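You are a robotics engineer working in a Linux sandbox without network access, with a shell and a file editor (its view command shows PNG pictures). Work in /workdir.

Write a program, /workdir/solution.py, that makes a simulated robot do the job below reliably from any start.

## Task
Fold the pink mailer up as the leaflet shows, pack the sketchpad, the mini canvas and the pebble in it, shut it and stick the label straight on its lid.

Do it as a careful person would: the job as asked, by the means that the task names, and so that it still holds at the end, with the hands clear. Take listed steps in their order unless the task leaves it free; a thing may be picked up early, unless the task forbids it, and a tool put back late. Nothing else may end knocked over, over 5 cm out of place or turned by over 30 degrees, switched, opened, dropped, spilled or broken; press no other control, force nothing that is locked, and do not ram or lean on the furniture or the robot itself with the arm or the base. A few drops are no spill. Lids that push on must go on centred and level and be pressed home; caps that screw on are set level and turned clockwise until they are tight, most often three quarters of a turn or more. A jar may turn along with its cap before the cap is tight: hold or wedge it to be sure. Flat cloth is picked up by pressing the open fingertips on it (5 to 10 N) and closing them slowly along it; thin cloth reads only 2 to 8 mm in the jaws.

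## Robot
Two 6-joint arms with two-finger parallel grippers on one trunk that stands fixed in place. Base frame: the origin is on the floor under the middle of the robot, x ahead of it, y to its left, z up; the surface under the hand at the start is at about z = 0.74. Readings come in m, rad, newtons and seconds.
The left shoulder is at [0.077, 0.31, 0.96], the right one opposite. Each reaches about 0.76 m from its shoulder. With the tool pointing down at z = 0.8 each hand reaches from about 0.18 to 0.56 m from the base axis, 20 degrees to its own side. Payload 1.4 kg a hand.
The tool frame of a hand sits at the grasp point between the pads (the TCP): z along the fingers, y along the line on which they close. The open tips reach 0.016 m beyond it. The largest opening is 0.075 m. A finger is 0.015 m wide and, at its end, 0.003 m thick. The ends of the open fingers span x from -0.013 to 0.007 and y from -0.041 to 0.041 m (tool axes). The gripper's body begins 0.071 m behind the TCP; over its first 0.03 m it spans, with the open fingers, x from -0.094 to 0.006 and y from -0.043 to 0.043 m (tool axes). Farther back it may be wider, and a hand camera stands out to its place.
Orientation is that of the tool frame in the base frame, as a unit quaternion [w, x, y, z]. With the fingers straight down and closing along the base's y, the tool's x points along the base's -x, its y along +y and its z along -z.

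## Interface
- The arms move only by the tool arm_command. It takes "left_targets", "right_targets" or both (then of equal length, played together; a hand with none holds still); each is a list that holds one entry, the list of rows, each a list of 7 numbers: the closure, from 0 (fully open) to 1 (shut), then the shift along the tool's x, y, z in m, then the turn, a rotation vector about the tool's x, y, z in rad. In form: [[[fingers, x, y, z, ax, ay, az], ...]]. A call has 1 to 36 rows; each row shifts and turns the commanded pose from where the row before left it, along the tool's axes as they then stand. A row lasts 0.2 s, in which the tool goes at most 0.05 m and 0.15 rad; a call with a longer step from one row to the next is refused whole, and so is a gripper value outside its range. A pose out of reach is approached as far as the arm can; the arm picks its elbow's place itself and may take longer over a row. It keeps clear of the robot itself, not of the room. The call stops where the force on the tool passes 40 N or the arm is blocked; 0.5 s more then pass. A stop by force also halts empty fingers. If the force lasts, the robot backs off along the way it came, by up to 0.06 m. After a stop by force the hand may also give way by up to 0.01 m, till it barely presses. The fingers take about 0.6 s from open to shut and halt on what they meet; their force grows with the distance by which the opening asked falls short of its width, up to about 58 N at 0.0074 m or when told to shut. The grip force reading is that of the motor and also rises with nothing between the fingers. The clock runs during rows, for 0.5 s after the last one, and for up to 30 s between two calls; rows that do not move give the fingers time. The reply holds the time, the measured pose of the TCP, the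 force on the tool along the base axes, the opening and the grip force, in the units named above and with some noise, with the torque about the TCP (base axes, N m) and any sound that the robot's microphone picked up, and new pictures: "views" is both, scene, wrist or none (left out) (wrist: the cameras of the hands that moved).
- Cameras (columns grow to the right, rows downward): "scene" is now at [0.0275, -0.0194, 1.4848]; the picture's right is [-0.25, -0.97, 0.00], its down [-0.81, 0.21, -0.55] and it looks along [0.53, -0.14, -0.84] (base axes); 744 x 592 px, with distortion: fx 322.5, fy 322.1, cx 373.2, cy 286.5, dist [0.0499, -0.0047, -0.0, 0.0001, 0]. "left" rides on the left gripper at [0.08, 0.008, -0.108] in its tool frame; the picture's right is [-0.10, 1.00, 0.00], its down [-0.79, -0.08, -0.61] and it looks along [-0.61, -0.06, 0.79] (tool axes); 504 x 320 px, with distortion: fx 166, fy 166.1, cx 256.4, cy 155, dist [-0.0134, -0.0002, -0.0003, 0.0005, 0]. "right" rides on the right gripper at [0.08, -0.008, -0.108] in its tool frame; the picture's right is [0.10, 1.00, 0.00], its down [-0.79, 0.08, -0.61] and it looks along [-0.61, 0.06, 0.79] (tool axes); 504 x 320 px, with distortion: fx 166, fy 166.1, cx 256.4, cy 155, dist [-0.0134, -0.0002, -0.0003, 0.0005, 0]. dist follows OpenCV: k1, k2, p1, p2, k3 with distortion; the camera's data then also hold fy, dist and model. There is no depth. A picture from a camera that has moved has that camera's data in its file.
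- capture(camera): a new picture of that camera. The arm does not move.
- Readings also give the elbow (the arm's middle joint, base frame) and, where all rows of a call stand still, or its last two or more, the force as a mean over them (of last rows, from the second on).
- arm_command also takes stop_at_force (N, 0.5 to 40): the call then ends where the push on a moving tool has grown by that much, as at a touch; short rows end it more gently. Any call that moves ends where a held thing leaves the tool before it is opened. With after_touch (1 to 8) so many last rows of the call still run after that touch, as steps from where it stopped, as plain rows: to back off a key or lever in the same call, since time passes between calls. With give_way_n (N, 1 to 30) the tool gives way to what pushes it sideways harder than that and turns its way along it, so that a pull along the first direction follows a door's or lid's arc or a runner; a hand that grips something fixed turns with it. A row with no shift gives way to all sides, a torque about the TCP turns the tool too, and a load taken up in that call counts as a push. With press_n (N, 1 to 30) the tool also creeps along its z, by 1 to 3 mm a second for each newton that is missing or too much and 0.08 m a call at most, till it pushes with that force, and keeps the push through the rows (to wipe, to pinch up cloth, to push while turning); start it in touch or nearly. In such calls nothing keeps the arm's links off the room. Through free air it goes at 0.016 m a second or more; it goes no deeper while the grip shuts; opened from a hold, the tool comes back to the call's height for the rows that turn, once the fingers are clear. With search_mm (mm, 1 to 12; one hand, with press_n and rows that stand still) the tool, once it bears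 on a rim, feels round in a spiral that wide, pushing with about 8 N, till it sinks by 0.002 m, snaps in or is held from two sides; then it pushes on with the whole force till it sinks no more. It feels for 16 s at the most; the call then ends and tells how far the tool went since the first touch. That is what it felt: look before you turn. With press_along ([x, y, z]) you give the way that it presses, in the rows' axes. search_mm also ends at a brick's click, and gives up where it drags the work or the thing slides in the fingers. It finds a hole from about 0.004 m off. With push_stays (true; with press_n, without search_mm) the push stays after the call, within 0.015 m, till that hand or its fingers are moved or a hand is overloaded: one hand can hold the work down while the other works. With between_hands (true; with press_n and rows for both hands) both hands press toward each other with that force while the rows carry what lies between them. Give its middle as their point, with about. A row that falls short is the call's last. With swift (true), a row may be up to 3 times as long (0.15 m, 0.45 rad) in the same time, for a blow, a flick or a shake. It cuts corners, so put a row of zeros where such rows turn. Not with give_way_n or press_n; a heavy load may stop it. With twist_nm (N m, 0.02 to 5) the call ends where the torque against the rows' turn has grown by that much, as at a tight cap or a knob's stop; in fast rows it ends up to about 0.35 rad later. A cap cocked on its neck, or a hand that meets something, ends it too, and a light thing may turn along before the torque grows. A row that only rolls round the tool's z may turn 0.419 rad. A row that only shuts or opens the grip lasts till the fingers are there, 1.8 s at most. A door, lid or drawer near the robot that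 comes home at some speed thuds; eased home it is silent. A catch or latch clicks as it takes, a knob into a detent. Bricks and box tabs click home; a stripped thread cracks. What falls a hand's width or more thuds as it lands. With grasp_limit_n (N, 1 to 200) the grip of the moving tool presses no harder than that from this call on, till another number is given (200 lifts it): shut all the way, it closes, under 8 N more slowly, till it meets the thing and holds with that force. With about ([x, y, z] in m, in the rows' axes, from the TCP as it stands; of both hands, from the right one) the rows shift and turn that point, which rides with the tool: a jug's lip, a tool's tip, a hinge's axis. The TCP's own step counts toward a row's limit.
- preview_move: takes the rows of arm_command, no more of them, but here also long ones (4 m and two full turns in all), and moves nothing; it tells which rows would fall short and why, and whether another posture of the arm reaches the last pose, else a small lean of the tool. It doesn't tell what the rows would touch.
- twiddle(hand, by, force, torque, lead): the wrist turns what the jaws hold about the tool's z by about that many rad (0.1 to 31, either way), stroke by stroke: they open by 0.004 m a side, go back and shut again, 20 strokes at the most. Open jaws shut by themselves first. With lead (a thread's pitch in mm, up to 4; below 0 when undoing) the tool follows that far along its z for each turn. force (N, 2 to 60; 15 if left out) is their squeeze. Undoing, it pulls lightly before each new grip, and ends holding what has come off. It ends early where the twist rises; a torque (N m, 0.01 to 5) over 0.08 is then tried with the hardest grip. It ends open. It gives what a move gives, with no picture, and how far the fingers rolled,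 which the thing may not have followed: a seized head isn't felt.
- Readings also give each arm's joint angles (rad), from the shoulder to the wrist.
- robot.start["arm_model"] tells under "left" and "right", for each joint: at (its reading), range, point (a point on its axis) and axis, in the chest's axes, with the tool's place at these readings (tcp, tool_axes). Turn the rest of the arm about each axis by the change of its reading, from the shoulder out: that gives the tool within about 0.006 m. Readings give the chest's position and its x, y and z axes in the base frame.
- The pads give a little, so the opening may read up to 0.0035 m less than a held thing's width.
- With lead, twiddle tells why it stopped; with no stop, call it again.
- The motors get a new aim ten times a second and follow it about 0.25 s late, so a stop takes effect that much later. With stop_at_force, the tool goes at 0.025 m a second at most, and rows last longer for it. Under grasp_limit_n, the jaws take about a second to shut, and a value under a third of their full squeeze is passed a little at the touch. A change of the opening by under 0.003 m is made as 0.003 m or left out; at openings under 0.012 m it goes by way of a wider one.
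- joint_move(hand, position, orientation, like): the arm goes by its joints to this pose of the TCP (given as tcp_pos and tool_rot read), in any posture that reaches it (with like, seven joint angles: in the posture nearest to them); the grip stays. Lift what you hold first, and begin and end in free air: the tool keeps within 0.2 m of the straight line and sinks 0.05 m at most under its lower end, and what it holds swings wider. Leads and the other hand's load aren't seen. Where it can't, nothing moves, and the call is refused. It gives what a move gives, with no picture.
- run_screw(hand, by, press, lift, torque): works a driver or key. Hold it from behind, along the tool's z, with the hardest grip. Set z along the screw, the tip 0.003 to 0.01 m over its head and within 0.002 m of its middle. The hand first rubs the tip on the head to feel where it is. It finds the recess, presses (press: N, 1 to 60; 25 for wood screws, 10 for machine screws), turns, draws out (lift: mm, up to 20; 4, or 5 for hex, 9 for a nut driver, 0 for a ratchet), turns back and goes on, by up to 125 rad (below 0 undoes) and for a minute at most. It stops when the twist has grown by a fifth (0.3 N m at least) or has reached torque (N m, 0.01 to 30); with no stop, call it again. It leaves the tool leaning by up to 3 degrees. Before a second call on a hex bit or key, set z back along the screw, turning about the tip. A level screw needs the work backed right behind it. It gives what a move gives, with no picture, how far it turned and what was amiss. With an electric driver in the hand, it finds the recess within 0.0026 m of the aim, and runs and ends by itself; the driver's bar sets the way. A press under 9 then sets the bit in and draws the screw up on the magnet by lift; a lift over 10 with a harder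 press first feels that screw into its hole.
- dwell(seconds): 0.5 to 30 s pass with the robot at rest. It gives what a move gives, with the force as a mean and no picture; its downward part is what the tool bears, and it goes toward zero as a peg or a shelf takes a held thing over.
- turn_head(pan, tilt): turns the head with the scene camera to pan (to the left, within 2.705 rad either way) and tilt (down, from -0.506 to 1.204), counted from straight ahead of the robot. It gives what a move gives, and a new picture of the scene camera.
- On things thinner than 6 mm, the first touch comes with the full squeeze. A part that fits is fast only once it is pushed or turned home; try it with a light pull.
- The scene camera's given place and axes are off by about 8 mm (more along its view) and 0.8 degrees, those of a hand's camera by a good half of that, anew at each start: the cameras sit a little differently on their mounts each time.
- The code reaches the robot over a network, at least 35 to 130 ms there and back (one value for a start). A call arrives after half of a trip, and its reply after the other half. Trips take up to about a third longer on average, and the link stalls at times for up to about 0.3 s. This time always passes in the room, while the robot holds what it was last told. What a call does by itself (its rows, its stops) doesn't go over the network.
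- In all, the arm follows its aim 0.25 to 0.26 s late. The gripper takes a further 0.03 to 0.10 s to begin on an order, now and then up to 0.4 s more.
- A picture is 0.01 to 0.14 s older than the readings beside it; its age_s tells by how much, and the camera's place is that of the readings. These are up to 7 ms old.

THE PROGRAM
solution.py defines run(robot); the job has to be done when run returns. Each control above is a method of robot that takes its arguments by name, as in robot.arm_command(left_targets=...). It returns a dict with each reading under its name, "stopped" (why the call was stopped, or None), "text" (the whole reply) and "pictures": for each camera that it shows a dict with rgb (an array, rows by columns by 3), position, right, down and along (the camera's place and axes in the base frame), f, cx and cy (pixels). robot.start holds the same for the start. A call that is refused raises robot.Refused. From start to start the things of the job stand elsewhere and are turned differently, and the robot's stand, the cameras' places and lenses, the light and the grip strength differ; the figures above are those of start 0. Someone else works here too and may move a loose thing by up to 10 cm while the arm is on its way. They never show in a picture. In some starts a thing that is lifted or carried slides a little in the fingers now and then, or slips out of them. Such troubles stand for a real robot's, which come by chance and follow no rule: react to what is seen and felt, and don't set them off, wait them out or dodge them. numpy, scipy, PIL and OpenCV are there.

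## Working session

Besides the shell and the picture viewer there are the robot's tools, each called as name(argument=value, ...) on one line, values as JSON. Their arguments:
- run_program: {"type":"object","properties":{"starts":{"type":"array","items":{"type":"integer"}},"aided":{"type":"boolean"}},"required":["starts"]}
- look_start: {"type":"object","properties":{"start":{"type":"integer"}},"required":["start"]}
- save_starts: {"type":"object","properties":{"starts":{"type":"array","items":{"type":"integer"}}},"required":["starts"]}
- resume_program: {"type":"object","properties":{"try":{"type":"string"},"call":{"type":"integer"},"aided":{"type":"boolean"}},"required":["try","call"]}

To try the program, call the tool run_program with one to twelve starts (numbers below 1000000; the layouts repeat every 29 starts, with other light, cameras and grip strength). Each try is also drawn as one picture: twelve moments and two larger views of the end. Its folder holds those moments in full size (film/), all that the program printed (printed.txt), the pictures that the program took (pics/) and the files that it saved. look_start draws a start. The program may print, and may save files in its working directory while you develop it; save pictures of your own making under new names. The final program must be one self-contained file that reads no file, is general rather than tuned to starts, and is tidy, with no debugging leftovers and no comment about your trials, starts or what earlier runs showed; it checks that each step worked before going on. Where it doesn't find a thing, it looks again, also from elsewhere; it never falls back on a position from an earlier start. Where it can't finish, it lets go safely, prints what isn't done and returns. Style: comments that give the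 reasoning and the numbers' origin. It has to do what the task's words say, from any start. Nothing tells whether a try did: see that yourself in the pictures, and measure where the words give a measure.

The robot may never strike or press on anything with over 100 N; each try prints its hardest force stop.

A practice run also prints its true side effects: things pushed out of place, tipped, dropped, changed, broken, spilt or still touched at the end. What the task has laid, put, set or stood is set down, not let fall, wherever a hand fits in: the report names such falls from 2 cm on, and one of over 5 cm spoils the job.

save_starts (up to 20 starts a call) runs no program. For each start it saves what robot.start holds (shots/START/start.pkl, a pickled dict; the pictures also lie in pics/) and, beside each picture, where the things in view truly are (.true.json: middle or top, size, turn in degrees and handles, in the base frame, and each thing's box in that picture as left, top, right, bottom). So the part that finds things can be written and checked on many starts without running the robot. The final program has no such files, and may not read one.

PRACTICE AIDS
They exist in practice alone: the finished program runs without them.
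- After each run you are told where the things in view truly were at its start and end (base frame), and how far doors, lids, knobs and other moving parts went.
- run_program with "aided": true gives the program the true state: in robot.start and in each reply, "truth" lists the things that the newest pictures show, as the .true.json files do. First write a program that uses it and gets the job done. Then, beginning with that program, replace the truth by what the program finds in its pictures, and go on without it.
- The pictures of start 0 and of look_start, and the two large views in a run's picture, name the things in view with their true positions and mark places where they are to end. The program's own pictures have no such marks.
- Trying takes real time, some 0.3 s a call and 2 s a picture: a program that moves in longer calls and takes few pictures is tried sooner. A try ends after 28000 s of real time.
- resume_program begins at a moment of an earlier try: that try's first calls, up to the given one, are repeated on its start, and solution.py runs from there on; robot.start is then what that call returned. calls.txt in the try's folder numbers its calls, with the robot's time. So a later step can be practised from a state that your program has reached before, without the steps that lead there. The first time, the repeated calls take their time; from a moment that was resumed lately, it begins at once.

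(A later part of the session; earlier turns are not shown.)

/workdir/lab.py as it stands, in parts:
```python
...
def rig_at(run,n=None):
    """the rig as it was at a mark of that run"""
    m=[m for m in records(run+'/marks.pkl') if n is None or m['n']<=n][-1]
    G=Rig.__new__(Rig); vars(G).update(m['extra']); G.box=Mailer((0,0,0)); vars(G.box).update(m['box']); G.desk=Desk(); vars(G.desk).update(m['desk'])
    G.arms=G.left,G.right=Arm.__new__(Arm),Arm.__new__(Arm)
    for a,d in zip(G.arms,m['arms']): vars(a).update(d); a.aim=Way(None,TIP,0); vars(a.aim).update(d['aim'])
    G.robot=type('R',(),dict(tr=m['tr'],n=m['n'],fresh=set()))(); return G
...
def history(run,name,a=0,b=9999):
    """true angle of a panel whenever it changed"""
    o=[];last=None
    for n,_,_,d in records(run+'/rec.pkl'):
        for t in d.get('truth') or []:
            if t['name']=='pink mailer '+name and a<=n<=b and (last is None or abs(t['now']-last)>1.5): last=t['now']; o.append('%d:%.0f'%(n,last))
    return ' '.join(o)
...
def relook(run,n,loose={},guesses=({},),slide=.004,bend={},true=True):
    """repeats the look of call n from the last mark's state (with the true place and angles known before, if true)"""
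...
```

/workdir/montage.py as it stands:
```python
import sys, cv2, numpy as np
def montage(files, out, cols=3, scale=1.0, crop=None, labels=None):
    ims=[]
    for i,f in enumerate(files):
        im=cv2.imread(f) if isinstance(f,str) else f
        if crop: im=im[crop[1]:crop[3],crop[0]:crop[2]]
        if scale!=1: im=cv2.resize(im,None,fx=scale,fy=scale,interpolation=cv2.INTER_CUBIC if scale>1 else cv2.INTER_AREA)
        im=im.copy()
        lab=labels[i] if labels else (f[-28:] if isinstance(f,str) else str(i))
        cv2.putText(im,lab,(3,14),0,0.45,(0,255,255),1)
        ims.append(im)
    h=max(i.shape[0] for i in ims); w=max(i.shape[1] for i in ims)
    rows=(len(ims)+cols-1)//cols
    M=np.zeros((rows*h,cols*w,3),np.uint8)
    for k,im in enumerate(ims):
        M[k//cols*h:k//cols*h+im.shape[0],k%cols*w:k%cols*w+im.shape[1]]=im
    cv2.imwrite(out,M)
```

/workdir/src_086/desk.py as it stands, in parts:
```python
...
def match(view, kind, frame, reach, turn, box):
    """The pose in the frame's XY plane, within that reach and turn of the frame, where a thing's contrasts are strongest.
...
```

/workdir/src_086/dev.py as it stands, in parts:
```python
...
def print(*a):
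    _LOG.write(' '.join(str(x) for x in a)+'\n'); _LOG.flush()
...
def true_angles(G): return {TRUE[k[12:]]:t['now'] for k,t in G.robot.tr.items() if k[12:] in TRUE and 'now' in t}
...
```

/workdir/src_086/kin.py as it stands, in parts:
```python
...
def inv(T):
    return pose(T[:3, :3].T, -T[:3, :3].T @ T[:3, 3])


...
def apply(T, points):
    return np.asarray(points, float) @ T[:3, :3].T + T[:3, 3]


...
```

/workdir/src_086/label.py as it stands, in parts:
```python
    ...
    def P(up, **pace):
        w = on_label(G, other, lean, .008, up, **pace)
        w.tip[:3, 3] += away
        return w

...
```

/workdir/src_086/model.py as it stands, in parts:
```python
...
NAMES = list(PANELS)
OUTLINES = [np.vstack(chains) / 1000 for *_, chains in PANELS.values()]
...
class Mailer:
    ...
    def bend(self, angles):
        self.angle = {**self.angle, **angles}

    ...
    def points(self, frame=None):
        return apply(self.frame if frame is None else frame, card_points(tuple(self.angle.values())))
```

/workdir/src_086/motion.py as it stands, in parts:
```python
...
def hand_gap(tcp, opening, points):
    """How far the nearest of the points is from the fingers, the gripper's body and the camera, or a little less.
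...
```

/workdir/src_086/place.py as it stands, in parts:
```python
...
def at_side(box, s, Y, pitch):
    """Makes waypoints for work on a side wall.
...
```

```bash
cd /workdir && cat lg.sh | head -12; tail -12 runs/086_start42/log.txt | cut -c1-160; tail -12 runs/086_start73/log.txt | cut -c1-160; R=runs/086_start46 W=170 ./lg.sh 370 384
```

```text
#!/bin/bash
# lg.sh [N]: the newest run's log without the per-move lines; lg.sh A B: per-move lines of calls A..B
cd /workdir; r=${R:-$(ls -d runs/*|tail -1)}
if [ $# = 2 ]; then awk -v a=$1 -v b=$2 '/^ \./{n=substr($1,2)+0} n>=a&&n<=b' $r/log.txt | cut -c1-${W:-130}
else grep -v '^ \.' $r/log.txt | cut -c1-${W:-150} | tail -n ${1:-200}; fi
 .514 r [380 24 225] e [-2 -0 -5] [-1 1 -0] F [-1 0 0] g74.7/0 
look516 s  132/46 dm[-53 -0 1] d[2 2 0] h[0 0 -0]0.0 lid=17(10)
> overview R 0.152 -0.228 -20 
 .517 r [132 -38 194] e [0 0 0] [0 0 0] F [0 0 -1] g74.7/0 
looking round: out of reach
== looking round | call 517 t 1096 real 2585 [202 -108 -89]
 .518 r [381 23 227] e [-1 -0 -3] [-0 1 0] F [1 -0 0] g74.7/0 
look520 s  131/47 dm[-52 0 1] d[2 2 4] h[0 0 -0]0.0 lid=17(10)
> overview R 0.152 -0.228 -20 
 .521 r [130 -39 196] e [0 0 0] [0 0 0] F [0 0 -1] g74.7/0 
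looking round: out of reach
== looking round | call 521 t 1112 real 2614 [202 -108 -89]
 .378 r [95 88 99] e [-0 2 2] [0 -0 0] F [-0 0 -1] g49.8/0 stops so far: 1
look379 r  216/26 dm[-15 8 1] d[-1 1 0] h[0 0 0]0.1 back=44(43) Rbe=85(88)
> rock_down R 15 
 .380 r [95 113 107] e [-0 1 1] [0 0 -0] F [1 -2 0] g49.8/0 stops so far: 1
look381 r  210/45 dm[-16 7 1] d[-1 -2 -0] h[-0 0 0]0.0 base=43 back=44(43) Rbe=87(88)
 .382 r [91 93 40] e [0 -1 2] [-0 0 -0] F [0 -2 0] g2.0/60 stops so far: 1
 .383 r [91 55 52] e [0 -2 -1] [-1 0 0] F [-0 1 8] g2.0/60 stops so far: 1
> hold_base L -0.015 -0.042 (-13 -33) ease 0.02 the other arm 
 .385 l [-13 -43 95] e [2 -1 1] [-0 -0 -0] F [-1 -2 0] g0.0/46 stops so far: 1
 .387 l [-6 -20 24] e [0 0 0] [0 0 0] F [-1 -0 -0] g0.0/46 stops so far: 2 stopped in row 11 (left hand): the arm was blocked; the commanded pose is now the mea
locking the left side: stopped in row 11 (left hand): the arm was blocked; the commanded pose is now the measured one
== looking round | call 387 t 944 real 1758 [390 -167 -125]
 .371 r [61 -25 13] e [-1 -10 -7] [-2 -0 0] F [-1 1 2] g35.5/1 
 .373 r [59 -23 12] e [-2 -8 -2] [-1 0 0] F [-0 -2 1] g32.8/1 
 .375 r [89 -22 10] e [-1 -7 1] [-1 0 0] F [-1 -1 2] g8.6/49 
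shut Rbe=90 Rfe=90 Ri=108 Ro=90 Rt=72 dm[4 4 1] 
 .378 r [88 -20 6] e [0 0 0] [0 0 0] F [0 -0 -1] g9.4/9 heard: click, click stops so far: 1, the hardest at 40 N stopped in row 9 (right hand): the force on the tool pass
locking the right side: stopped in row 9 (right hand): the force on the tool passed its limit at 40 N (the readings are from after the stop); the commanded pose is now th
== looking round | call 378 t 859 real 1508 [420 -146 -90]
 .380 r [90 -42 51] e [2 -4 -2] [-1 -1 -0] F [1 2 0] g29.3/0 stops so far: 1, the hardest at 40 N
 .382 l [-90 -22 119] e [-1 0 -1] [-0 -0 -0] F [0 -0 -1] g34.7/0 stops so far: 1, the hardest at 40 N
 .384 r [90 -60 100] e [-0 -1 2] [0 0 -0] F [0 1 -1] g49.1/0 stops so far: 1, the hardest at 40 N
```

```bash
cd /workdir && R=runs/086_start42 W=150 ./lg.sh 440 492 | grep -v "^find"; python3 - <<'EOF'
from lab import *
for n in ('lid','tuck flap','left lid wing','right lid wing'): print(n,history('runs/086_start42',n,380,500))
EOF
```

```text
 .442 r [1 59 257] e [1 2 0] [-0 0 -0] F [1 -0 0] g52.1/0 
look443 r  109/4 dm[0 1 -0] d[-0 6 0] h[1 -0 0]0.1 lid=-2(-1) tuck=42(42) Lw=91(77) Rw=88
 .445 r [2 41 171] e [2 -1 6] [-1 0 -1] F [1 -2 5] g31.5/1 
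entry Lw=77 tuck=99 dm[-0 -1 0] 
 .448 r [1 5 153] e [1 5 5] [1 0 -0] F [1 1 4] g30.8/1 
broken Li=86 Lt=94 Lw=76 lid=22 tuck=114 dm[-0 -1 0] 
 .451 r [1 15 238] e [1 3 -2] [-1 0 -0] F [-0 -0 -0] g52.1/0 
look452 r  70/7 dm[1 -1 -0] d[1 -2 -0] h[0 0 0]0.0 lid=10(8) tuck=59(62) Lw=91(76)
> shut_lid R 0 25 
 .454 r [1 17 249] e [1 3 0] [-0 0 0] F [0 -1 -0] g65.2/0 
look455 r  76/8 dm[2 -0 -0] d[1 0 0] h[-0 0 -0]0.0 lid=10(8) tuck=61(62) Lw=91(76) Rw=88
 .457 r [1 20 144] e [1 7 1] [0 0 -0] F [-0 -2 2] g50.5/1 
look458 r  138/25 dm[1 0 -0] d[-1 1 -0] h[-0 0 -1]0.2 lid=14(14) tuck=116(116) Lw=91(76)
 .460 r [-0 6 124] e [-0 16 8] [3 0 -1] F [-1 2 1] g50.7/2 
look461 r BAD 72/68 dm[1 0 -0] d[7 -3 -7] h[-1 -0 -1]0.3 lid=42(21) tuck=112(126) Lw=91(76)
 .463 r [0 6 118] e [0 26 18] [5 1 -2] F [1 5 4] g48.5/4 
look464 r BAD 44/89 dm[4 0 2] d[-5 2 -0] h[0 0 0]0.0 lid=55(22) tuck=112(126) Lw=91(76)
 .466 r [2 10 116] e [2 41 38] [9 2 -6] F [5 5 11] g51.9/16 
in Li=85 Lt=95 Lw=75 lid=23 tuck=134 dm[-13 -0 -7] 
 .469 l [-132 -12 118] e [-2 0 1] [-0 -0 -0] F [-0 -1 -1] g7.6/0 
 .471 r [2 -12 187] e [2 4 1] [-0 0 0] F [0 -0 -1] g59.7/0 
look472 r  93/24 dm[17 -2 -0] d[-36 3 -1] h[2 1 4]0.1 lid=19(9) tuck=65(75) Lw=90(74)
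== shutting the lid | call 472 t 958 real 1732 [341 -122 -105]
> bring_there (0.341 -0.122 -105) ease 0.56 the other arm 
> shut_with R (38 -5) 
 .473 r [383 -11 228] e [-1 0 -2] [-1 0 -0] F [0 0 0] g59.7/0 
 .474 l [-120 -12 113] e [-1 0 2] [0 -0 -0] F [-1 -1 -0] g7.6/0 
look475 l  206/32 dm[1 -4 -0] d[-16 -2 -0] h[-0 0 0]0.2 lid=12(9) tuck=65(75) Lw=90(74)
 .476 l [-93 -14 78] e [-2 -2 0] [-0 0 -0] F [1 0 -0] g7.6/0 
 .477 l [-94 -11 63] e [-5 1 -3] [0 1 0] F [1 1 15] g8.4/5 
steady Li=85 Lt=95 Lw=74 tuck=75 dm[-1 4 0] 
> shut_lid R 0 15 ease 0.63 the trunk 
 .480 r [1 9 242] e [1 1 -0] [-0 0 0] F [0 -2 -1] g64.8/0 
look481 r  62/8 dm[-1 -5 0] d[-2 -0 0] h[-0 -1 0]0.2 lid=11(9) tuck=65(75) Lw=90(74) Rw=90
 .483 r [1 21 142] e [1 8 0] [1 0 -0] F [1 -0 2] g50.0/0 
look484 r  139/37 dm[-3 -1 -0] d[-2 3 -0] h[0 -1 1]0.2 lid=17(14) tuck=120(119) Lw=90(74)
 .486 r [1 9 123] e [1 19 7] [3 0 -1] F [0 3 2] g50.3/2 
look487 r BAD 87/59 dm[-3 -1 -0] d[2 0 0] h[0 -2 -1]0.1 lid=42(22) tuck=112(126) Lw=90(74)
 .489 r [4 5 117] e [4 25 16] [5 0 -3] F [2 5 4] g48.1/4 
look490 r BAD 59/92 dm[4 -1 4] d[-4 2 -3] h[-0 0 0]0.2 lid=55(22) tuck=112(127) Lw=90(74)
 .492 r [6 8 114] e [6 38 36] [10 2 -6] F [5 7 12] g51.7/15 
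in Li=84 Lt=96 Lw=73 lid=23 tuck=133 dm[-14 2 -9] 
lid 380:-1 390:1 397:-1 445:7 448:22 451:8 457:14 460:21 471:9 483:14 486:22 497:7
tuck flap 387:-0 390:-4 392:99 397:43 445:99 448:114 451:62 457:116 460:126 466:134 471:75 483:119 486:126 492:133 497:68
left lid wing 382:0 409:165 412:86 420:78 465:76 469:74
right lid wing 380:-0 428:168 431:88
```

```bash
cd /workdir && R=runs/086_start42 W=150 ./lg.sh 409 441 | grep -v "^find"; R=runs/086_start60 W=150 ./lg.sh 505 548 | grep -v "^find"; python3 - <<'EOF'
from lab import *
for n in ('lid','tuck flap','left lid wing','right lid wing'): print(n,history('runs/086_start60',n,440,600))
EOF
```

```text
 .409 l [-42 46 133] e [0 -2 5] [-0 -1 -1] F [-2 -1 1] g13.7/1 
pinched Lw=165 dm[-1 -2 1] 
 .412 l [-144 -3 175] e [-4 0 -0] [-0 -0 -0] F [1 1 -0] g75.0/0 
look413 l  137/19 dm[2 -1 0] d[1 -4 2] h[-1 -0 -0]0.2 lid=-1 Lw=91(86)
== folding the wings | call 413 t 853 real 1510 [397 -172 -73]
> hold_there -35 (0.385 -0.13 -103) ease 0.36 a joint ends 
 .415 r [90 -21 121] e [0 1 1] [0 0 -0] F [-0 0 0] g34.8/0 
 .416 r [253 -253 229] e [0 1 -1] [-0 1 -0] F [0 0 -1] g34.8/0 
 .418 l [-91 -23 111] e [-1 -1 1] [-0 -0 -0] F [0 -1 1] g45.0/0 
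look419 l  211/36 dm[4 -3 0] d[2 -2 -0] h[1 -0 2]0.5 lid=-1(-0) Lw=91(86)
 .420 l [-90 -19 41] e [-1 3 1] [0 -0 -0] F [-0 -1 3] g8.7/57 
 .421 l [-90 -22 41] e [-0 0 1] [0 0 -0] F [-3 -0 -0] g8.7/57 
 .422 l [-136 25 40] e [-1 0 -0] [0 -0 -0] F [2 1 -1] g8.7/56 
 .423 l [-89 -24 38] e [0 -3 -2] [-1 -0 -0] F [1 -1 3] g8.7/56 
> fold_wing R 1 40 8 
 .425 r [168 78 163] e [1 2 -0] [-0 -0 -0] F [1 1 -0] g61.7/0 
look426 r  145/9 dm[1 1 -1] d[-6 6 -1] h[-1 0 0]0.2 lid=-1(0) Lw=91(78) Rw=-1(-0)
 .428 r [38 50 133] e [-4 2 5] [-1 2 -0] F [-0 -1 0] g13.7/2 
pinched Lw=77 Rw=168 dm[-3 -1 -0] 
 .431 r [140 -1 178] e [0 1 2] [-0 0 -0] F [0 0 -2] g75.0/0 
look432 r  191/4 dm[-0 -1 -0] d[-3 -2 -0] h[0 -0 -0]0.2 lid=-2 Lw=91(77) Rw=88(88)
== shutting the lid | call 432 t 901 real 1628 [376 -126 -104]
 .434 l [-88 -20 120] e [2 2 0] [-0 -0 -1] F [0 1 -0] g34.8/0 
> bring_there (0.376 -0.126 -104) ease 0.59 the other arm 
> shut_with R (38 -20) 
 .435 r [389 -51 231] e [0 2 1] [-0 0 -0] F [0 1 -0] g75.0/0 
 .436 l [-119 -11 113] e [0 1 1] [-0 -0 -0] F [-0 -2 1] g7.6/0 
look437 l  315/43 dm[1 -5 -0] d[1 -4 -0] h[0 0 -0]0.2 lid=-2(-1) tuck=42(42) Lw=91(77)
 .438 l [-92 -12 79] e [-1 -0 0] [-0 0 0] F [-1 -2 -0] g7.6/0 
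 .439 l [-93 -14 63] e [-4 -2 -3] [-1 1 0] F [-1 -1 16] g8.4/4 
steady Lw=77 dm[-0 5 0] 
> break_lid R 0 25 
 .506 l [-88 -21 122] e [2 1 2] [0 -0 -0] F [1 0 -0] g34.8/0 
> bring_there (0.384 -0.101 -103) ease 0.71 the trunk 
> shut_with R (38 -20) 
 .507 r [415 -59 233] e [1 -0 3] [0 -0 0] F [-0 -1 -0] g74.8/0 
 .508 l [-121 -14 110] e [-1 -2 -2] [-0 -0 -0] F [0 0 1] g7.6/0 
look509 l  300/51 dm[2 -3 -0] d[5 -4 0] h[0 1 0]0.1 lid=-1(-1) tuck=43 Lw=90(76)
 .510 l [-91 -13 79] e [-0 -1 1] [0 -0 -0] F [-0 -0 1] g7.6/0 
 .511 l [-92 -14 63] e [-3 -2 -3] [-0 1 0] F [-1 -1 17] g8.4/5 
steady Lw=76 dm[-2 3 0] 
> break_lid R 0 25 
 .514 r [1 52 258] e [1 -3 1] [-0 -0 0] F [1 -2 -0] g51.8/0 
look515 r  129/11 dm[5 -1 0] d[2 2 0] h[0 0 0]0.1 lid=-2 tuck=42(42) Lw=90(76) Rw=91
 .517 r [2 40 169] e [2 -2 4] [-0 -0 -0] F [-1 -1 5] g31.4/1 
entry Lw=76 tuck=99 dm[-5 1 -0] 
 .520 r [0 5 153] e [0 4 5] [1 0 -0] F [-0 2 2] g29.2/6 
broken Lt=94 Lw=76 lid=22 tuck=116 dm[-5 -0 -0] 
 .523 r [0 12 244] e [0 -0 4] [0 0 0] F [1 -0 -1] g52.0/0 
look524 r  68/9 dm[5 -1 -0] d[1 -1 -0] h[-0 0 0]0.0 lid=10(8) tuck=60(62) Lw=90(76)
> shut_lid R 0 25 
 .526 r [0 12 248] e [0 -2 1] [-0 -0 0] F [1 -2 -1] g65.0/0 
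look527 r  72/10 dm[5 -1 -0] d[0 -0 -0] h[0 -0 0]0.0 lid=10(8) tuck=61(62) Lw=90(76) Rw=91
 .529 r [2 18 144] e [2 5 2] [1 -0 -0] F [1 -3 3] g50.4/0 
look530 r  122/33 dm[3 -3 -1] d[-2 -2 -1] h[-0 0 -1]0.3 lid=14(14) tuck=114(113) Lw=90(76)
 .532 r [-2 6 127] e [-2 16 10] [4 1 -1] F [1 3 2] g47.8/2 
look533 r BAD 48/66 dm[3 -3 -1] d[1 -5 -4] h[-0 -0 -0]0.1 lid=42(22) tuck=112(128) Lw=90(76)
 .535 r [1 4 122] e [1 26 19] [6 1 -3] F [1 5 5] g44.4/4 
look536 r BAD 40/94 dm[8 -3 2] d[-8 4 -2] h[0 0 0]0.1 lid=55(22) tuck=112(134) Lw=90(76)
 .538 r [5 6 121] e [5 39 40] [10 3 -6] F [5 6 11] g47.6/18 
in Li=85 Lt=95 Lw=75 lid=22 tuck=144 dm[-18 2 -7] 
 .541 l [-130 -11 118] e [-1 1 2] [1 0 0] F [1 -0 -1] g7.6/0 
 .543 r [3 -19 188] e [3 0 2] [0 -0 -0] F [0 -0 -1] g60.0/0 
look544 r  85/28 dm[20 -3 -0] d[-39 13 -3] h[1 0 2]0.5 lid=19(9) tuck=70(81) Lw=90(72)
== shutting the lid | call 544 t 1024 real 1865 [350 -93 -107]
> bring_there (0.35 -0.0928 -107) ease 0.56 the trunk 
> shut_with R (38 -20) 
 .545 r [416 2 230] e [1 -1 0] [-0 0 -0] F [-1 -1 0] g60.0/0 
 .546 l [-119 -13 111] e [-0 -1 0] [0 -0 0] F [-1 2 0] g7.6/0 
look547 l BAD 86/100 dm[20 -3 -0] d[-4 -16 -7] h[-0 -0 -1]0.1 lid=19(9) tuck=70(81) Lw=90(72)
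shutting the lid: the mailer is not as it was thought to be
== looking round | call 547 t 1060 real 1933 [350 -93 -107]
 .548 l [-150 -32 147] e [1 -2 1] [1 -0 -1] F [0 0 -0] g27.6/0 
lid 440:-1 467:1 469:-1 490:-3 492:4 506:-1 517:6 520:22 523:8 529:14 532:22 543:9 565:14 568:22 571:16 572:28 576:36 581:8 587:13
tuck flap 444:-1 464:103 469:44 490:52 500:30 506:40 517:99 520:116 523:62 529:113 532:128 535:134 538:144 543:81 565:119 568:126 571:129 572:127 575:134 576:97 581:70 585:68
left lid wing 454:0 481:169 484:88 492:76 541:73 568:77 571:80 572:83 576:87
right lid wing 440:-1 500:167 503:88
```

```bash
cd /workdir && for s in 30 40 41 47 64; do echo "-- $s"; awk '/^> shut_lid/{p=1} p{print} /^in /{p=0}' runs/086_start$s/log.txt | tail -n +4 | cut -c1-105 | sed 's/dm\[.*h\[[^]]*\][0-9.]*//; s/ F \[.*\] g/ g/' ; python3 -c "
from lab import *
print([history('runs/086_start$s',n,300,600) for n in ('left lid wing','right lid wing')])"; done; sed -n 59,75p lab.py
```

```text
-- 30
 .431 r [2 9 147] e [2 -2 6] [0 -0 -0] g51.0/1 
look432 r  131/20  lid=20(21) tuck=103(102)
 .434 r [-2 -6 132] e [-2 5 11] [1 1 -1] g43.9/1 
look435 r  114/27  lid=31(30) tuck=117(118)
 .437 r [-2 -11 119] e [-2 11 16] [3 1 -1] g44.2/2 
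look438 r  103/50  lid=54(35) tuck=104(126)
 .440 r [-3 -29 94] e [-3 5 10] [2 1 -1] g40.1/3 
in Lt=94 tuck=124 dm[-1 -1 -1] 
['302:-0 386:170 389:88 396:84 422:86 440:89', '300:-1 402:168 405:88']
-- 40
 .442 r [1 9 138] e [1 2 1] [0 0 -0] g51.0/1 
look443 r  128/24  lid=25(26) tuck=109(109)
 .445 r [-1 -6 121] e [-1 4 3] [1 -0 -0] g47.0/1 
look446 r  133/43  lid=38(37) tuck=121(121)
 .448 r [1 -16 102] e [1 4 3] [0 -0 -0] g50.4/1 
look449 r BAD 97/55  lid=55(49) tuck=112(122)
 .451 r [-0 -25 82] e [-0 4 4] [1 0 -0] g52.3/3 
in lid=64 tuck=119 dm[-2 0 -1] 
['300:-0 395:170 398:92 405:87 448:89', '321:-1 413:170 416:89']
-- 41
 .442 r [0 8 139] e [0 2 2] [-0 -0 -0] g50.9/1 
look443 r  128/27  lid=26(27) tuck=107(107)
 .445 r [0 -7 122] e [0 3 3] [-0 -0 -1] g46.2/1 
look446 r  135/40  lid=36(36) tuck=120(120)
 .448 r [0 -16 102] e [0 4 2] [1 -0 -1] g49.2/2 
look449 r  109/44  lid=48(48) tuck=122(122)
 .451 r [-0 -25 80] e [-0 4 3] [1 0 -1] g54.0/3 
in lid=63 dm[1 -4 -1] 
['309:-1 395:168 398:91', '300:-1 413:170 416:88']
-- 47
 .462 r [1 7 138] e [1 1 1] [0 0 -0] g50.7/1 
look463 r  122/34  lid=26(26) tuck=108(109)
 .465 r [1 -8 122] e [1 3 3] [0 0 -0] g44.7/1 
look466 r  136/36  lid=39(38) tuck=109(121)
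 .468 r [0 -17 111] e [0 5 5] [1 1 -0] g40.0/2 
look469 r  103/32  lid=50(48) tuck=103(127)
 .471 r [1 -27 91] e [1 8 5] [2 0 -1] g35.9/5 
in lid=63 tuck=129 dm[-3 -4 -0] 
['313:0 412:168 415:92', '311:-0 430:170 434:94']
-- 64
 .434 r [-0 4 137] e [-0 -2 1] [-0 0 -0] g50.1/1 
look435 r  122/24  lid=27(29) tuck=104(103)
 .437 r [-3 -10 125] e [-3 0 4] [-0 1 0] g44.2/1 
look438 r  118/39  lid=38(40) tuck=108(114)
 .440 r [-3 -18 112] e [-3 5 6] [1 1 -1] g41.3/6 
look441 r  99/46  lid=46(47) tuck=121(122)
 .443 r [-3 -30 83] e [-3 1 3] [1 0 0] g48.1/3 
in lid=65 dm[-4 -0 -0] 
['303:-0 387:170 390:90', '300:0 405:171 408:91']
            for a in G.arms:
                if a.side+'_opening' in r: a.read(r)
    G.robot.fresh={TRUE[t['name'][12:]] for t in d.get('truth') or [] if t['name'][12:] in TRUE}; G.robot.n=n
    cam=kw.get('camera','scene'); fn=sorted(glob.glob(run+'/pics/*_%s.png'%cam))
    count=sum(cam in r[3]['pictures'] for r in recs if r[0]<=n); p=dict(d['pictures'][cam],rgb=cv2.imread(fn[count-1])[...,::-1].copy())
    G.call=lambda c,**k:{'pictures':{cam:p}}
    if true: G.box.place=true_place(G); G.box.bend(true_angles(G))
    G.box.bend(bend); t=time.time(); sight(G,None if cam=='scene' else G.arms[cam=='right'],slide,loose,guesses); print('   %.1f s'%(time.time()-t)); return G
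def blame(G,work,place,clear=False):
    """rehearses without giving up and lists the waypoints' worst eases by source line"""
    import traceback
    if clear: G.desk.clouds={}; G.desk.put('x',[(2,2,2)])
    for a in G.arms: a.let_go=a.hold=None
    out={}; need=Rig.need; weigh=Rig.weigh; cur=[None]
    def n(S,room,least,plenty,why):
        e=(room-least)/(plenty-least); fr=[f for f in traceback.extract_stack() if f.name not in('n','w','move','weigh','jump','travel','need','do','ease_of','choose')][-1]
        k=(fr.name,fr.lineno,why)
```

```bash
cd /workdir && sed -n 150,337p src/sight.py
```

```text
    """
    x, count = np.zeros(len(sigma)), len(sigma)
    for reach in (28, 28, 20, 14, 9, 6, 4, 3):
        keep, place, normal, outline = edges_in_view(view, poses_for(x))
        if len(keep) < 20:
            return Fit(x, np.diag(sigma ** 2), 0, 0)

        def image(x):
            return view.pixels(each(poses_for(x)[EDGE_PANEL[keep]], place))

        uv = image(x)
        gap = borders(view, uv, normal, reach)
        seen = np.isfinite(gap)
        J = np.column_stack([100 * ((image(x + .01 * d) - uv) * normal).sum(axis=1) for d in np.diag(sigma)])[seen]
        step, scale = np.zeros(count), reach / 2
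        for _ in range(6):
            weight = 1 / (1 + ((gap[seen] - J @ step) / scale) ** 2) ** 2 / (4 * scale ** 2 + 1)
            H = J.T @ (weight[:, None] * J) + np.eye(count)
            step = np.linalg.solve(H, J.T @ (weight * gap[seen]) - x / sigma)
            scale = max(.8 * scale, .7)
        x = x + step * sigma
    hits = np.zeros(len(keep), bool)
    hits[seen] = abs(gap[seen] - J @ step) < 1.3
    # Where neither pink nor the green table lies on the card's side of an edge, an arm hides it.
    hue = view.sample(view.hue, (image(x) - 1.5 * normal)[None])[0]
    misses = (~hits & ((hue > PINK) | (hue < GREEN))) * np.where(outline, 1, .3)
    INFO[hits.sum(), misses.sum()] = image(x), hits, misses  #dev
    return Fit(x, np.linalg.inv(H) * np.outer(sigma, sigma), hits.sum(), misses.sum())


def cover(view, poses):
    """Pink pixels less green ones within the model's silhouette."""
    mask = np.zeros(view.hue.shape, np.uint8)
    for T, outline in zip(poses, OUTLINES):
        ring = view.pixels(around(outline, .02) @ T[:3, :2].T + T[:3, 3])
        cv2.fillPoly(mask, [np.round(4 * ring).astype(np.int32)], 1, shift=2)
    hue = view.hue[mask > 0]
    return (hue > PINK).sum() - (hue < GREEN).sum()


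def snap(view, picture, image, outward, spread, reaches, lead=(0, 0)):
    """Finds the changes, of that spread, that lay an outline where a picture's value falls most steeply.

    image(changes) gives the outline's pixels. The search goes along their normals, at first from `lead` beside them.
    Also returns the share of the outline that has found an edge.
    """
    x, lead = np.zeros(len(spread)), np.asarray(lead)
    for reach in reaches:
        uv, offsets = image(x), np.arange(-reach, reach + .05, .1)
        line = (uv + lead)[:, None] + offsets[:, None] * outward[:, None]
        fall = view.sample(picture, line - .7 * outward[:, None]) - view.sample(picture, line + .7 * outward[:, None])
        gap = offsets[fall.argmax(axis=1)]
        weight = (fall.max(axis=1) > 6) * view.holds(uv) / (1 + (2.5 * gap / reach) ** 2) ** 2
        J = np.column_stack([100 * ((image(x + .01 * d) - uv) * outward).sum(axis=1) for d in np.diag(spread)])
        x = x + spread * np.linalg.solve(J.T @ (weight[:, None] * J) + np.eye(len(x)), J.T @ (weight * (gap + outward @ lead)) - x / spread)
        lead = np.zeros(2)
    return x, (weight > .5).mean()


# A finger's last 20 mm as its camera sees it: x, distance from the pad's plane, z (mm), and the samples on each stretch.
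FINGER = np.array([(-20, .7, -1), (-4, .3, 14.5), (6.5, .25, 16), (6.5, 3.1, 16), (6.5, 6.8, -4)]) / 1000
FINGER_SAMPLES = (8, 5, 3, 10)


def mount_error(view, tool, opening):
    """The shift of a camera on its hand that lays the fingers' outline on its picture; None if that doesn't show well."""
    place, along = [], []
    for side in (-1, 1):
        points = FINGER * [1, side, 1] + [0, side * opening / 2, 0]
        for a, b, count in zip(points, points[1:], FINGER_SAMPLES):
            place += [a + u * (b - a) for u in (np.arange(count) + .5) / count]
            along += [side * unit(b - a)] * count
    place, along, to_camera = np.array(place), np.array(along), inv(view.pose) @ tool

    def image(shift):
        return view.pixels(apply(to_camera, place - shift))

    normal = normals(image(-.001 * along) - image(0))
    # A coarse search over shifts of the picture comes first, since the mount may be off by more than a fingertip's width.
    light, shifts = np.log(view.grey + 10), square_grid(10, .5).reshape(-1, 2)
    uv = image(0) + shifts[:, None]
    coarse = shifts[np.minimum(view.sample(light, uv + normal) - view.sample(light, uv - normal), .3).sum(axis=1).argmax()]
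    shift, share = snap(view, -view.grey, image, normal, np.full(3, .016), [2.5] * 4, coarse)
    return shift if share > .9 else None


def take_picture(G, arm, towards=None):
    """A view from a hand, or (arm None) from the head turned towards a place, with the camera where it really is.

    Also returns the pose of what carries the camera, and the camera's mount on that.
    """
    if arm is None:
        x, y = towards[:2]
        tilt = min(1.15, math.atan2(1.48 - TABLE, math.hypot(x, y)))
        view = View(G.call('turn_head', pan=math.atan2(y, x), tilt=tilt)['pictures']['scene'])
        carrier, mount = view.pose @ G.head_error, np.eye(4)
    else:
        view = View(G.call('capture', camera=arm.side)['pictures'][arm.side])
        read = view.pose @ inv(arm.mount)
        if arm.opening > .03 and len(arm.mount_errors) < 5 and not arm.load:
            error = mount_error(view, read, arm.opening)
            arm.mount_errors += [] if error is None else [error]
        carrier = read @ inv(linkage(arm.s, arm.q).tool) @ arm.tcp
        mount = pose(p=np.median(arm.mount_errors or [np.zeros(3)], axis=0)) @ arm.mount
    view.pose = carrier @ mount
    return view, carrier, mount


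def fit_mailer(box, view, carrier, mount, root, loose, guesses):
    """Fits the carrier's error and the mailer's place (together root times the first nine changes), and the angles.

    loose gives the spread of the angles that are in doubt. Of the guesses for them, the one that fits best wins.
    """
    sigma = np.r_[np.ones(9), [loose.get(name, .1 if name == 'base' else 1.5) for name in NAMES]]
    results = []
    for guess in guesses:
        angles = np.array([guess.get(name, box.angle[name]) for name in NAMES], float)
        folded = functools.lru_cache(maxsize=4)(lambda change: panel_poses(angles + change))

        def poses_for(x):
            change = root @ x[:9]
            return inv(carrier @ nudge(change) @ mount) @ on_table(*box.place + change[6:]) @ folded(tuple(x[9:]))

        fit = align(view, poses_for, sigma)
        score = fit.hits - fit.misses + cover(view, poses_for(fit.change)) / 15
        results.append((score, fit, angles + fit.change[9:]))
    return max(results, key=lambda result: result[0])[1:]


# What the pictures keep up to date, by its spread at the start: for each arm the joints' offsets and what these leave
# unexplained at the hand, the head camera's error, and the mailer's place. The hand's part wanders between pictures.
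DOUBT = np.array(([.008] * 3 + [.07, .035, .045] + [.002] * 3 + [.006] * 3) * 2 + [.008] * 3 + [.015] * 3 + [.02, .02, 5])
WANDER = np.array([.0007] * 3 + [.003] * 3)


def sight(G, arm, slide=.004, loose=None, guesses=({},), picture=None):
    """One step of a Kalman filter: a picture of the mailer corrects the robot's errors, the place and the angles.

    slide is how far the mailer may have moved since the last one. Returns whether the model could be laid on it.
    """
    if G.rehearsing:
        return True
    if FAKE: return True  #dev
    view, carrier, mount = picture or take_picture(G, arm, G.box.place)
    J, noise = np.zeros((9, len(DOUBT))), np.zeros(len(DOUBT))
    J[6:, 30:], noise[30:] = np.eye(3), (slide, slide, 400 * slide)
    if arm:
        k = 12 * G.arms.index(arm)
        J[:6, k:k + 6] = np.kron(np.eye(2), carrier[:3, :3].T) @ arm.sensitivity()
        J[:6, k + 6:k + 12], noise[k + 6:k + 12] = np.eye(6), WANDER
    else:
        J[:6, 24:30] = np.eye(6)
    G.doubt = G.doubt + np.diag(noise ** 2)
    best = None
    for widen in (0, 4):
        doubt = G.doubt + np.diag((widen * noise) ** 2)
        root = np.linalg.cholesky(J @ doubt @ J.T)
        fit, angles = fit_mailer(G.box, view, carrier, mount, root, loose or {}, guesses)
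        if best is None or fit.hits - fit.misses > best[0].hits - best[0].misses + 10:
            best = fit, angles, doubt, root
        if fit.hits > 4 * fit.misses:
            break
    fit, angles, doubt, root = best
    good = fit.hits > max(50, 15 + 1.6 * fit.misses)
    if good:
        gain = doubt @ J.T @ np.linalg.inv(root.T)
        change = gain @ fit.change[:9]
        G.doubt = doubt - gain @ (np.eye(9) - fit.doubt[:9, :9]) @ gain.T
        G.left.correct(change[:12])
        G.right.correct(change[12:24])
        G.head_error = G.head_error @ nudge(change[24:30])
        G.box.place = G.box.place + change[30:]
        G.box.bend(dict(zip(NAMES, angles)))
    trace_look(G, arm, view, fit, loose or {}, good, root @ fit.change[:9])  #dev
    return good


def look(G, arm, slide=.004, loose=None, guesses=({},)):
    if not sight(G, arm, slide, loose, guesses):
        raise Trouble('the mailer is not as it was thought to be')


def check(G, arm, slide=.004):
    """Looks how the last move has left the creases; a rehearsal takes it that they are as they should be."""
    box = G.box
    box.bend(box.guesses[0])
    look(G, arm, slide, box.loose, box.guesses)
    box.expect({})
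```

```bash
cd /workdir && cat > t18.py <<'EOF'
from lab import *
G=rig_at('runs/086_start42',413); box=G.box
print(OUTLINES[NAMES.index(('wing',-1))] if len(OUTLINES)==len(NAMES) else 'n', len(OUTLINES),len(NAMES))
box.bend({('wing',-1):88})
F=inv(box.frame); P=box.points(); Q=apply(F,P)
wing=P[(Q[:,2]>.068)&(Q[:,1]<.055)&(Q[:,0]<-.07)&(Q[:,2]<.18)]
q=apply(F,wing); k=np.argsort(q[:,1]+q[:,2])[:8]; print(1000*q[k])
dense=np.vstack([apply(box.frame,np.c_[np.linspace(-.084,-.06,13),np.full(13,-.0575),np.full(13,.064)])])
for pitch in (-28,-35,-42):
  for Z in (.04,.048):
    o=[]
    for Y in (-.022,-.028,-.034):
        def W(Z,gap): return at_side(box,-1,Y,pitch)([.0034+gap/2,Z],[.0034-gap/2,Z],share=.5)
        o.append('Y%.0f: wing %.1f/%.1f front %.1f'%(1000*Y,1000*hand_gap(W(Z,.02).tcp,.02,wing),1000*hand_gap(W(Z,.009).tcp,.009,wing),1000*hand_gap(W(Z,.02).tcp,.02,dense)))
    print(pitch,Z,' | '.join(o))
EOF
python3 t18.py; grep -h "^> hold_there\|^> carry" runs/086_start{30,40,41,42,47,60,64}/log.txt | cut -c1-70 | tail -24
```

```text
[[-0.08  0.12]
 [-0.1   0.13]
 [-0.12  0.15]
 [-0.13  0.16]
 [-0.14  0.17]
 [-0.14  0.21]
 [-0.08  0.23]] 17 17
[[-83.22  24.02  88.76]
 [-83.45  17.57  95.81]
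 [-83.68  11.13 102.86]
 [-82.92  32.46  82.2 ]
 [-82.63  40.91  75.63]
 [-83.92   4.24 116.91]
 [-82.31  49.87  71.57]
 [-82.66  39.98  85.64]]
-28 0.04 Y-22: wing -2.0/-2.0 front 14.6 | Y-28: wing 0.8/-1.3 front 9.3 | Y-34: wing 3.6/-0.3 front 4.0
-28 0.048 Y-22: wing 3.7/-1.3 front 18.3 | Y-28: wing 4.2/-1.3 front 13.0 | Y-34: wing 4.2/2.1 front 7.7
-35 0.04 Y-22: wing 4.2/2.6 front 9.8 | Y-28: wing 8.6/8.6 front 4.9 | Y-34: wing 14.5/14.5 front -0.0
-35 0.048 Y-22: wing 4.2/4.0 front 14.4 | Y-28: wing 10.0/10.0 front 9.5 | Y-34: wing 15.9/15.9 front 4.6
-42 0.04 Y-22: wing 17.0/17.0 front 4.8 | Y-28: wing 23.0/23.0 front 0.4 | Y-34: wing 27.4/27.4 front -4.1
-42 0.048 Y-22: wing 17.4/17.4 front 10.2 | Y-28: wing 23.4/23.4 front 5.7 | Y-34: wing 29.4/29.4 front 1.3
> carry L -1 -30 (0.385 -0.11 -125) 
> hold_there -28 (0.44 -0.18 -80) ease 0.38 a joint ends 
> hold_there -35 (0.395 -0.05 -81) 
> hold_there -42 (0.385 -0.1 -112) 
> hold_there -25 (0.42 -0.15 -90) ease 0.90 the other arm 
> carry L -1 -30 (0.405 -0.14 -161) ease 0.73 the card meets things 
> hold_there -28 (0.44 -0.18 -89) ease 0.19 the wrist is singular 
> hold_there -35 (0.395 -0.17 -72) 
> hold_there -35 (0.385 -0.13 -103) ease 0.36 a joint ends 
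> hold_there -25 (0.42 -0.15 -90) 
> carry L -1 -30 (0.385 -0.11 -125) 
> hold_there -28 (0.44 -0.18 -80) ease 0.74 the trunk 
> hold_there -35 (0.395 -0.08 -81) 
> hold_there -42 (0.385 -0.1 -112) ease 0.89 the trunk 
> hold_there -32 (0.42 -0.15 -90) 
> carry L -1 -30 (0.385 -0.11 -134) 
> hold_there -28 (0.44 -0.18 -80) ease 0.46 other things 
> hold_there -35 (0.375 -0.11 -63) 
> hold_there -28 (0.385 -0.1 -103) ease 0.12 the lid 
> hold_there -25 (0.42 -0.15 -90) ease 0.92 the other arm 
> carry L -1 -30 (0.405 -0.11 -134) 
> hold_there -35 (0.44 -0.18 -80) ease 0.92 other things 
> hold_there -35 (0.415 -0.08 -90) 
> hold_there -42 (0.385 -0.1 -103) 
```

```bash
cd /workdir && python3 - <<'EOF'
import cv2,numpy as np
ims=[cv2.imread('runs/086_start42/look%03d.jpg'%n) for n in (413,419,437,443)]
h=min(i.shape[0] for i in ims); print([i.shape for i in ims])
ims=[cv2.resize(i,(756,480)) for i in ims]
cv2.imwrite('m1.png',np.vstack([np.hstack(ims[:2]),np.hstack(ims[2:])]))
EOF
```

```text
[(480, 756, 3), (480, 756, 3), (480, 756, 3), (480, 756, 3)]
```

View /workdir/m1.png

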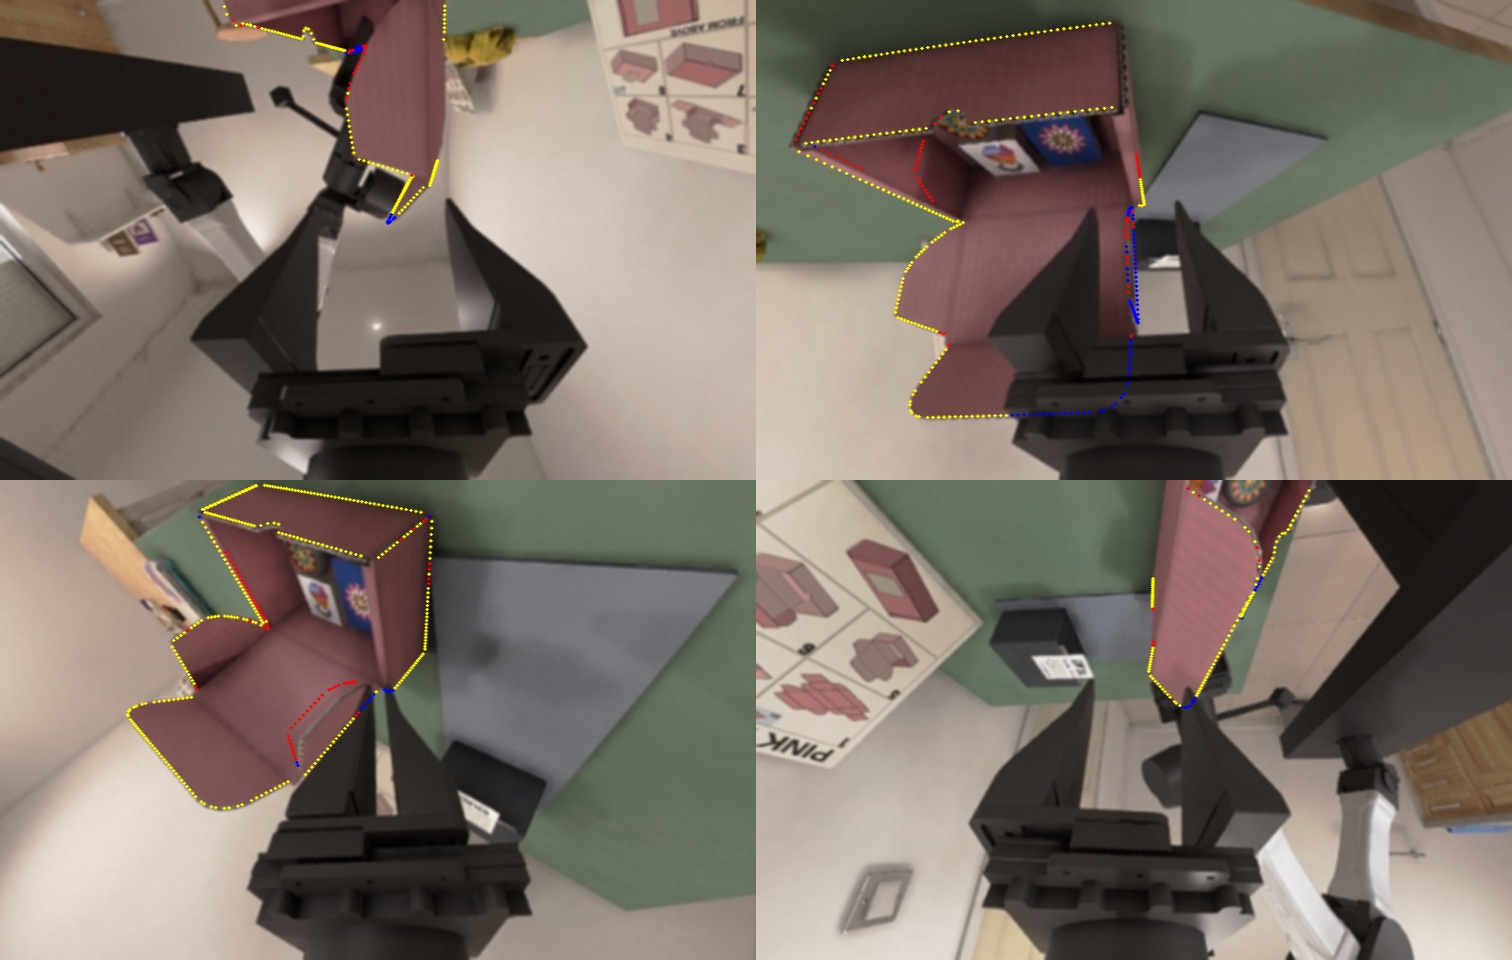

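```bash
cd /workdir && grep -n "^look[0-9]* s" runs/086_start{42,60}/log.txt | cut -c1-150 | head -12; cat > t19.py <<'EOF'
from lab import *
import builtins
L,R=('wing',-1),('wing',1)
for run,ns in (('runs/086_start60',None),('runs/086_start42',None)):
    ns=[int(l[4:7])-1 for l in open(run+'/log.txt') if re.match(r'look\d+ s',l) and int(l[4:7])>400][:2]
    for n in ns:
        for start in (90,):
            G=relook(run,n,{L:6,R:6,'lid':4,'tuck':5},[{},{L:76},{R:76}],bend={L:start,R:start})
            print(n,{k:(round(G.box.angle[k]),round(true_angles(G)[k])) for k in (L,R,'lid','tuck')})
EOF
python3 t19.py
```

```text
runs/086_start42/log.txt:4:look5 s  439/9 dm[-3 1 0] d[1 2 -2] h[0 -1 -2]0.2 
runs/086_start42/log.txt:498:look504 s  128/49 dm[-54 -2 1] d[11 0 -7] h[0 1 0]0.1 
runs/086_start42/log.txt:504:look508 s  132/48 dm[-53 -0 1] d[7 -3 -0] h[0 -0 -0]0.0 lid=17(10)
runs/086_start42/log.txt:510:look512 s  130/48 dm[-53 -0 1] d[2 2 4] h[0 0 -0]0.0 lid=17(10)
runs/086_start42/log.txt:516:look516 s  132/46 dm[-53 -0 1] d[2 2 0] h[0 0 -0]0.0 lid=17(10)
runs/086_start42/log.txt:522:look520 s  131/47 dm[-52 0 1] d[2 2 4] h[0 0 -0]0.0 lid=17(10)
runs/086_start60/log.txt:4:look5 s  416/20 dm[-2 -1 1] d[5 0 -1] h[0 -0 -1]0.3 
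runs/086_start60/log.txt:522:look551 s  227/20 dm[-0 -3 1] d[-10 2 -3] h[-2 4 3]0.3 lid=16(9) tuck=70(81)
runs/086_start60/log.txt:556:look589 s  189/32 dm[-1 -1 -0] d[2 1 1] h[-1 0 1]0.1 Traceback (most recent call last):
  File "/workdir/t19.py", line 5, in <module>
    ns=[int(l[4:7])-1 for l in open(run+'/log.txt') if re.match(r'look\d+ s',l) and int(l[4:7])>400][:2]
                                                                                    ~~~^^^^^^^^
ValueError: invalid literal for int() with base 10: '5 s'
```

```bash
cd /workdir && cat > t19.py <<'EOF'
from lab import *
L,R=('wing',-1),('wing',1)
for run,ns in (('runs/086_start60',(550,588)),('runs/086_start42',(418,436)),('runs/086_start30',()),):
    for n in ns:
        for start in (90,):
            G=relook(run,n,{L:6,R:6,'lid':4,'tuck':5},[{},{L:76},{R:76}],bend={L:start,R:start})
            print(n,{k:(round(G.box.angle[k]),round(true_angles(G)[k])) for k in (L,R,'lid','tuck')})
EOF
python3 t19.py; ls /tmp/lab/*.jpg | tail -3
```

```text
Traceback (most recent call last):
  File "/workdir/t19.py", line 6, in <module>
    G=relook(run,n,{L:6,R:6,'lid':4,'tuck':5},[{},{L:76},{R:76}],bend={L:start,R:start})
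  File "/workdir/lab.py", line 63, in relook
    count=sum(cam in r[3]['pictures'] for r in recs if r[0]<=n); p=dict(d['pictures'][cam],rgb=cv2.imread(fn[count-1])[...,::-1].copy())
                                                                        ~~~~~~~~~~~~~^^^^^
KeyError: 'scene'
ls: cannot access '/tmp/lab/*.jpg': No such file or directory
```

```bash
cd /workdir && sed -i 's/(550,588)/(551,589)/; s/(418,436)/(419,437)/' t19.py && python3 t19.py; ls /tmp/lab/*.jpg | tail -4
```

```text
look551 s  241/12 dm[-0 -4 1] d[-0 -4 1] h[-2 1 2]0.2 lid=9(9) tuck=81(81) Lw=72 Rw=90(88)
   0.8 s
551 {('wing', -1): (72, 72), ('wing', 1): (90, 88), 'lid': (9, 9), 'tuck': (81, 81)}
look589 s  223/37 dm[-1 -1 0] d[-1 -1 0] h[-1 -0 1]0.1 lid=13(13) tuck=66(67) Lw=87 Rw=89(88)
   0.8 s
589 {('wing', -1): (87, 87), ('wing', 1): (89, 88), 'lid': (13, 13), 'tuck': (66, 67)}
look419 l  187/34 dm[3 -3 0] d[3 -3 0] h[2 0 3]0.5 lid=-1(-0) tuck=46(43) Lw=76(86) Rw=91
   1.3 s
419 {('wing', -1): (76, 86), ('wing', 1): (91, 0), 'lid': (-1, 0), 'tuck': (46, 43)}
look437 l  336/38 dm[1 -4 -1] d[1 -4 -1] h[0 1 -1]0.2 lid=-2(-1) tuck=43(42) Lw=76(77) Rw=89
   0.7 s
437 {('wing', -1): (76, 77), ('wing', 1): (89, 88), 'lid': (-2, -1), 'tuck': (43, 42)}ls: cannot access '/tmp/lab/*.jpg': No such file or directory
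```

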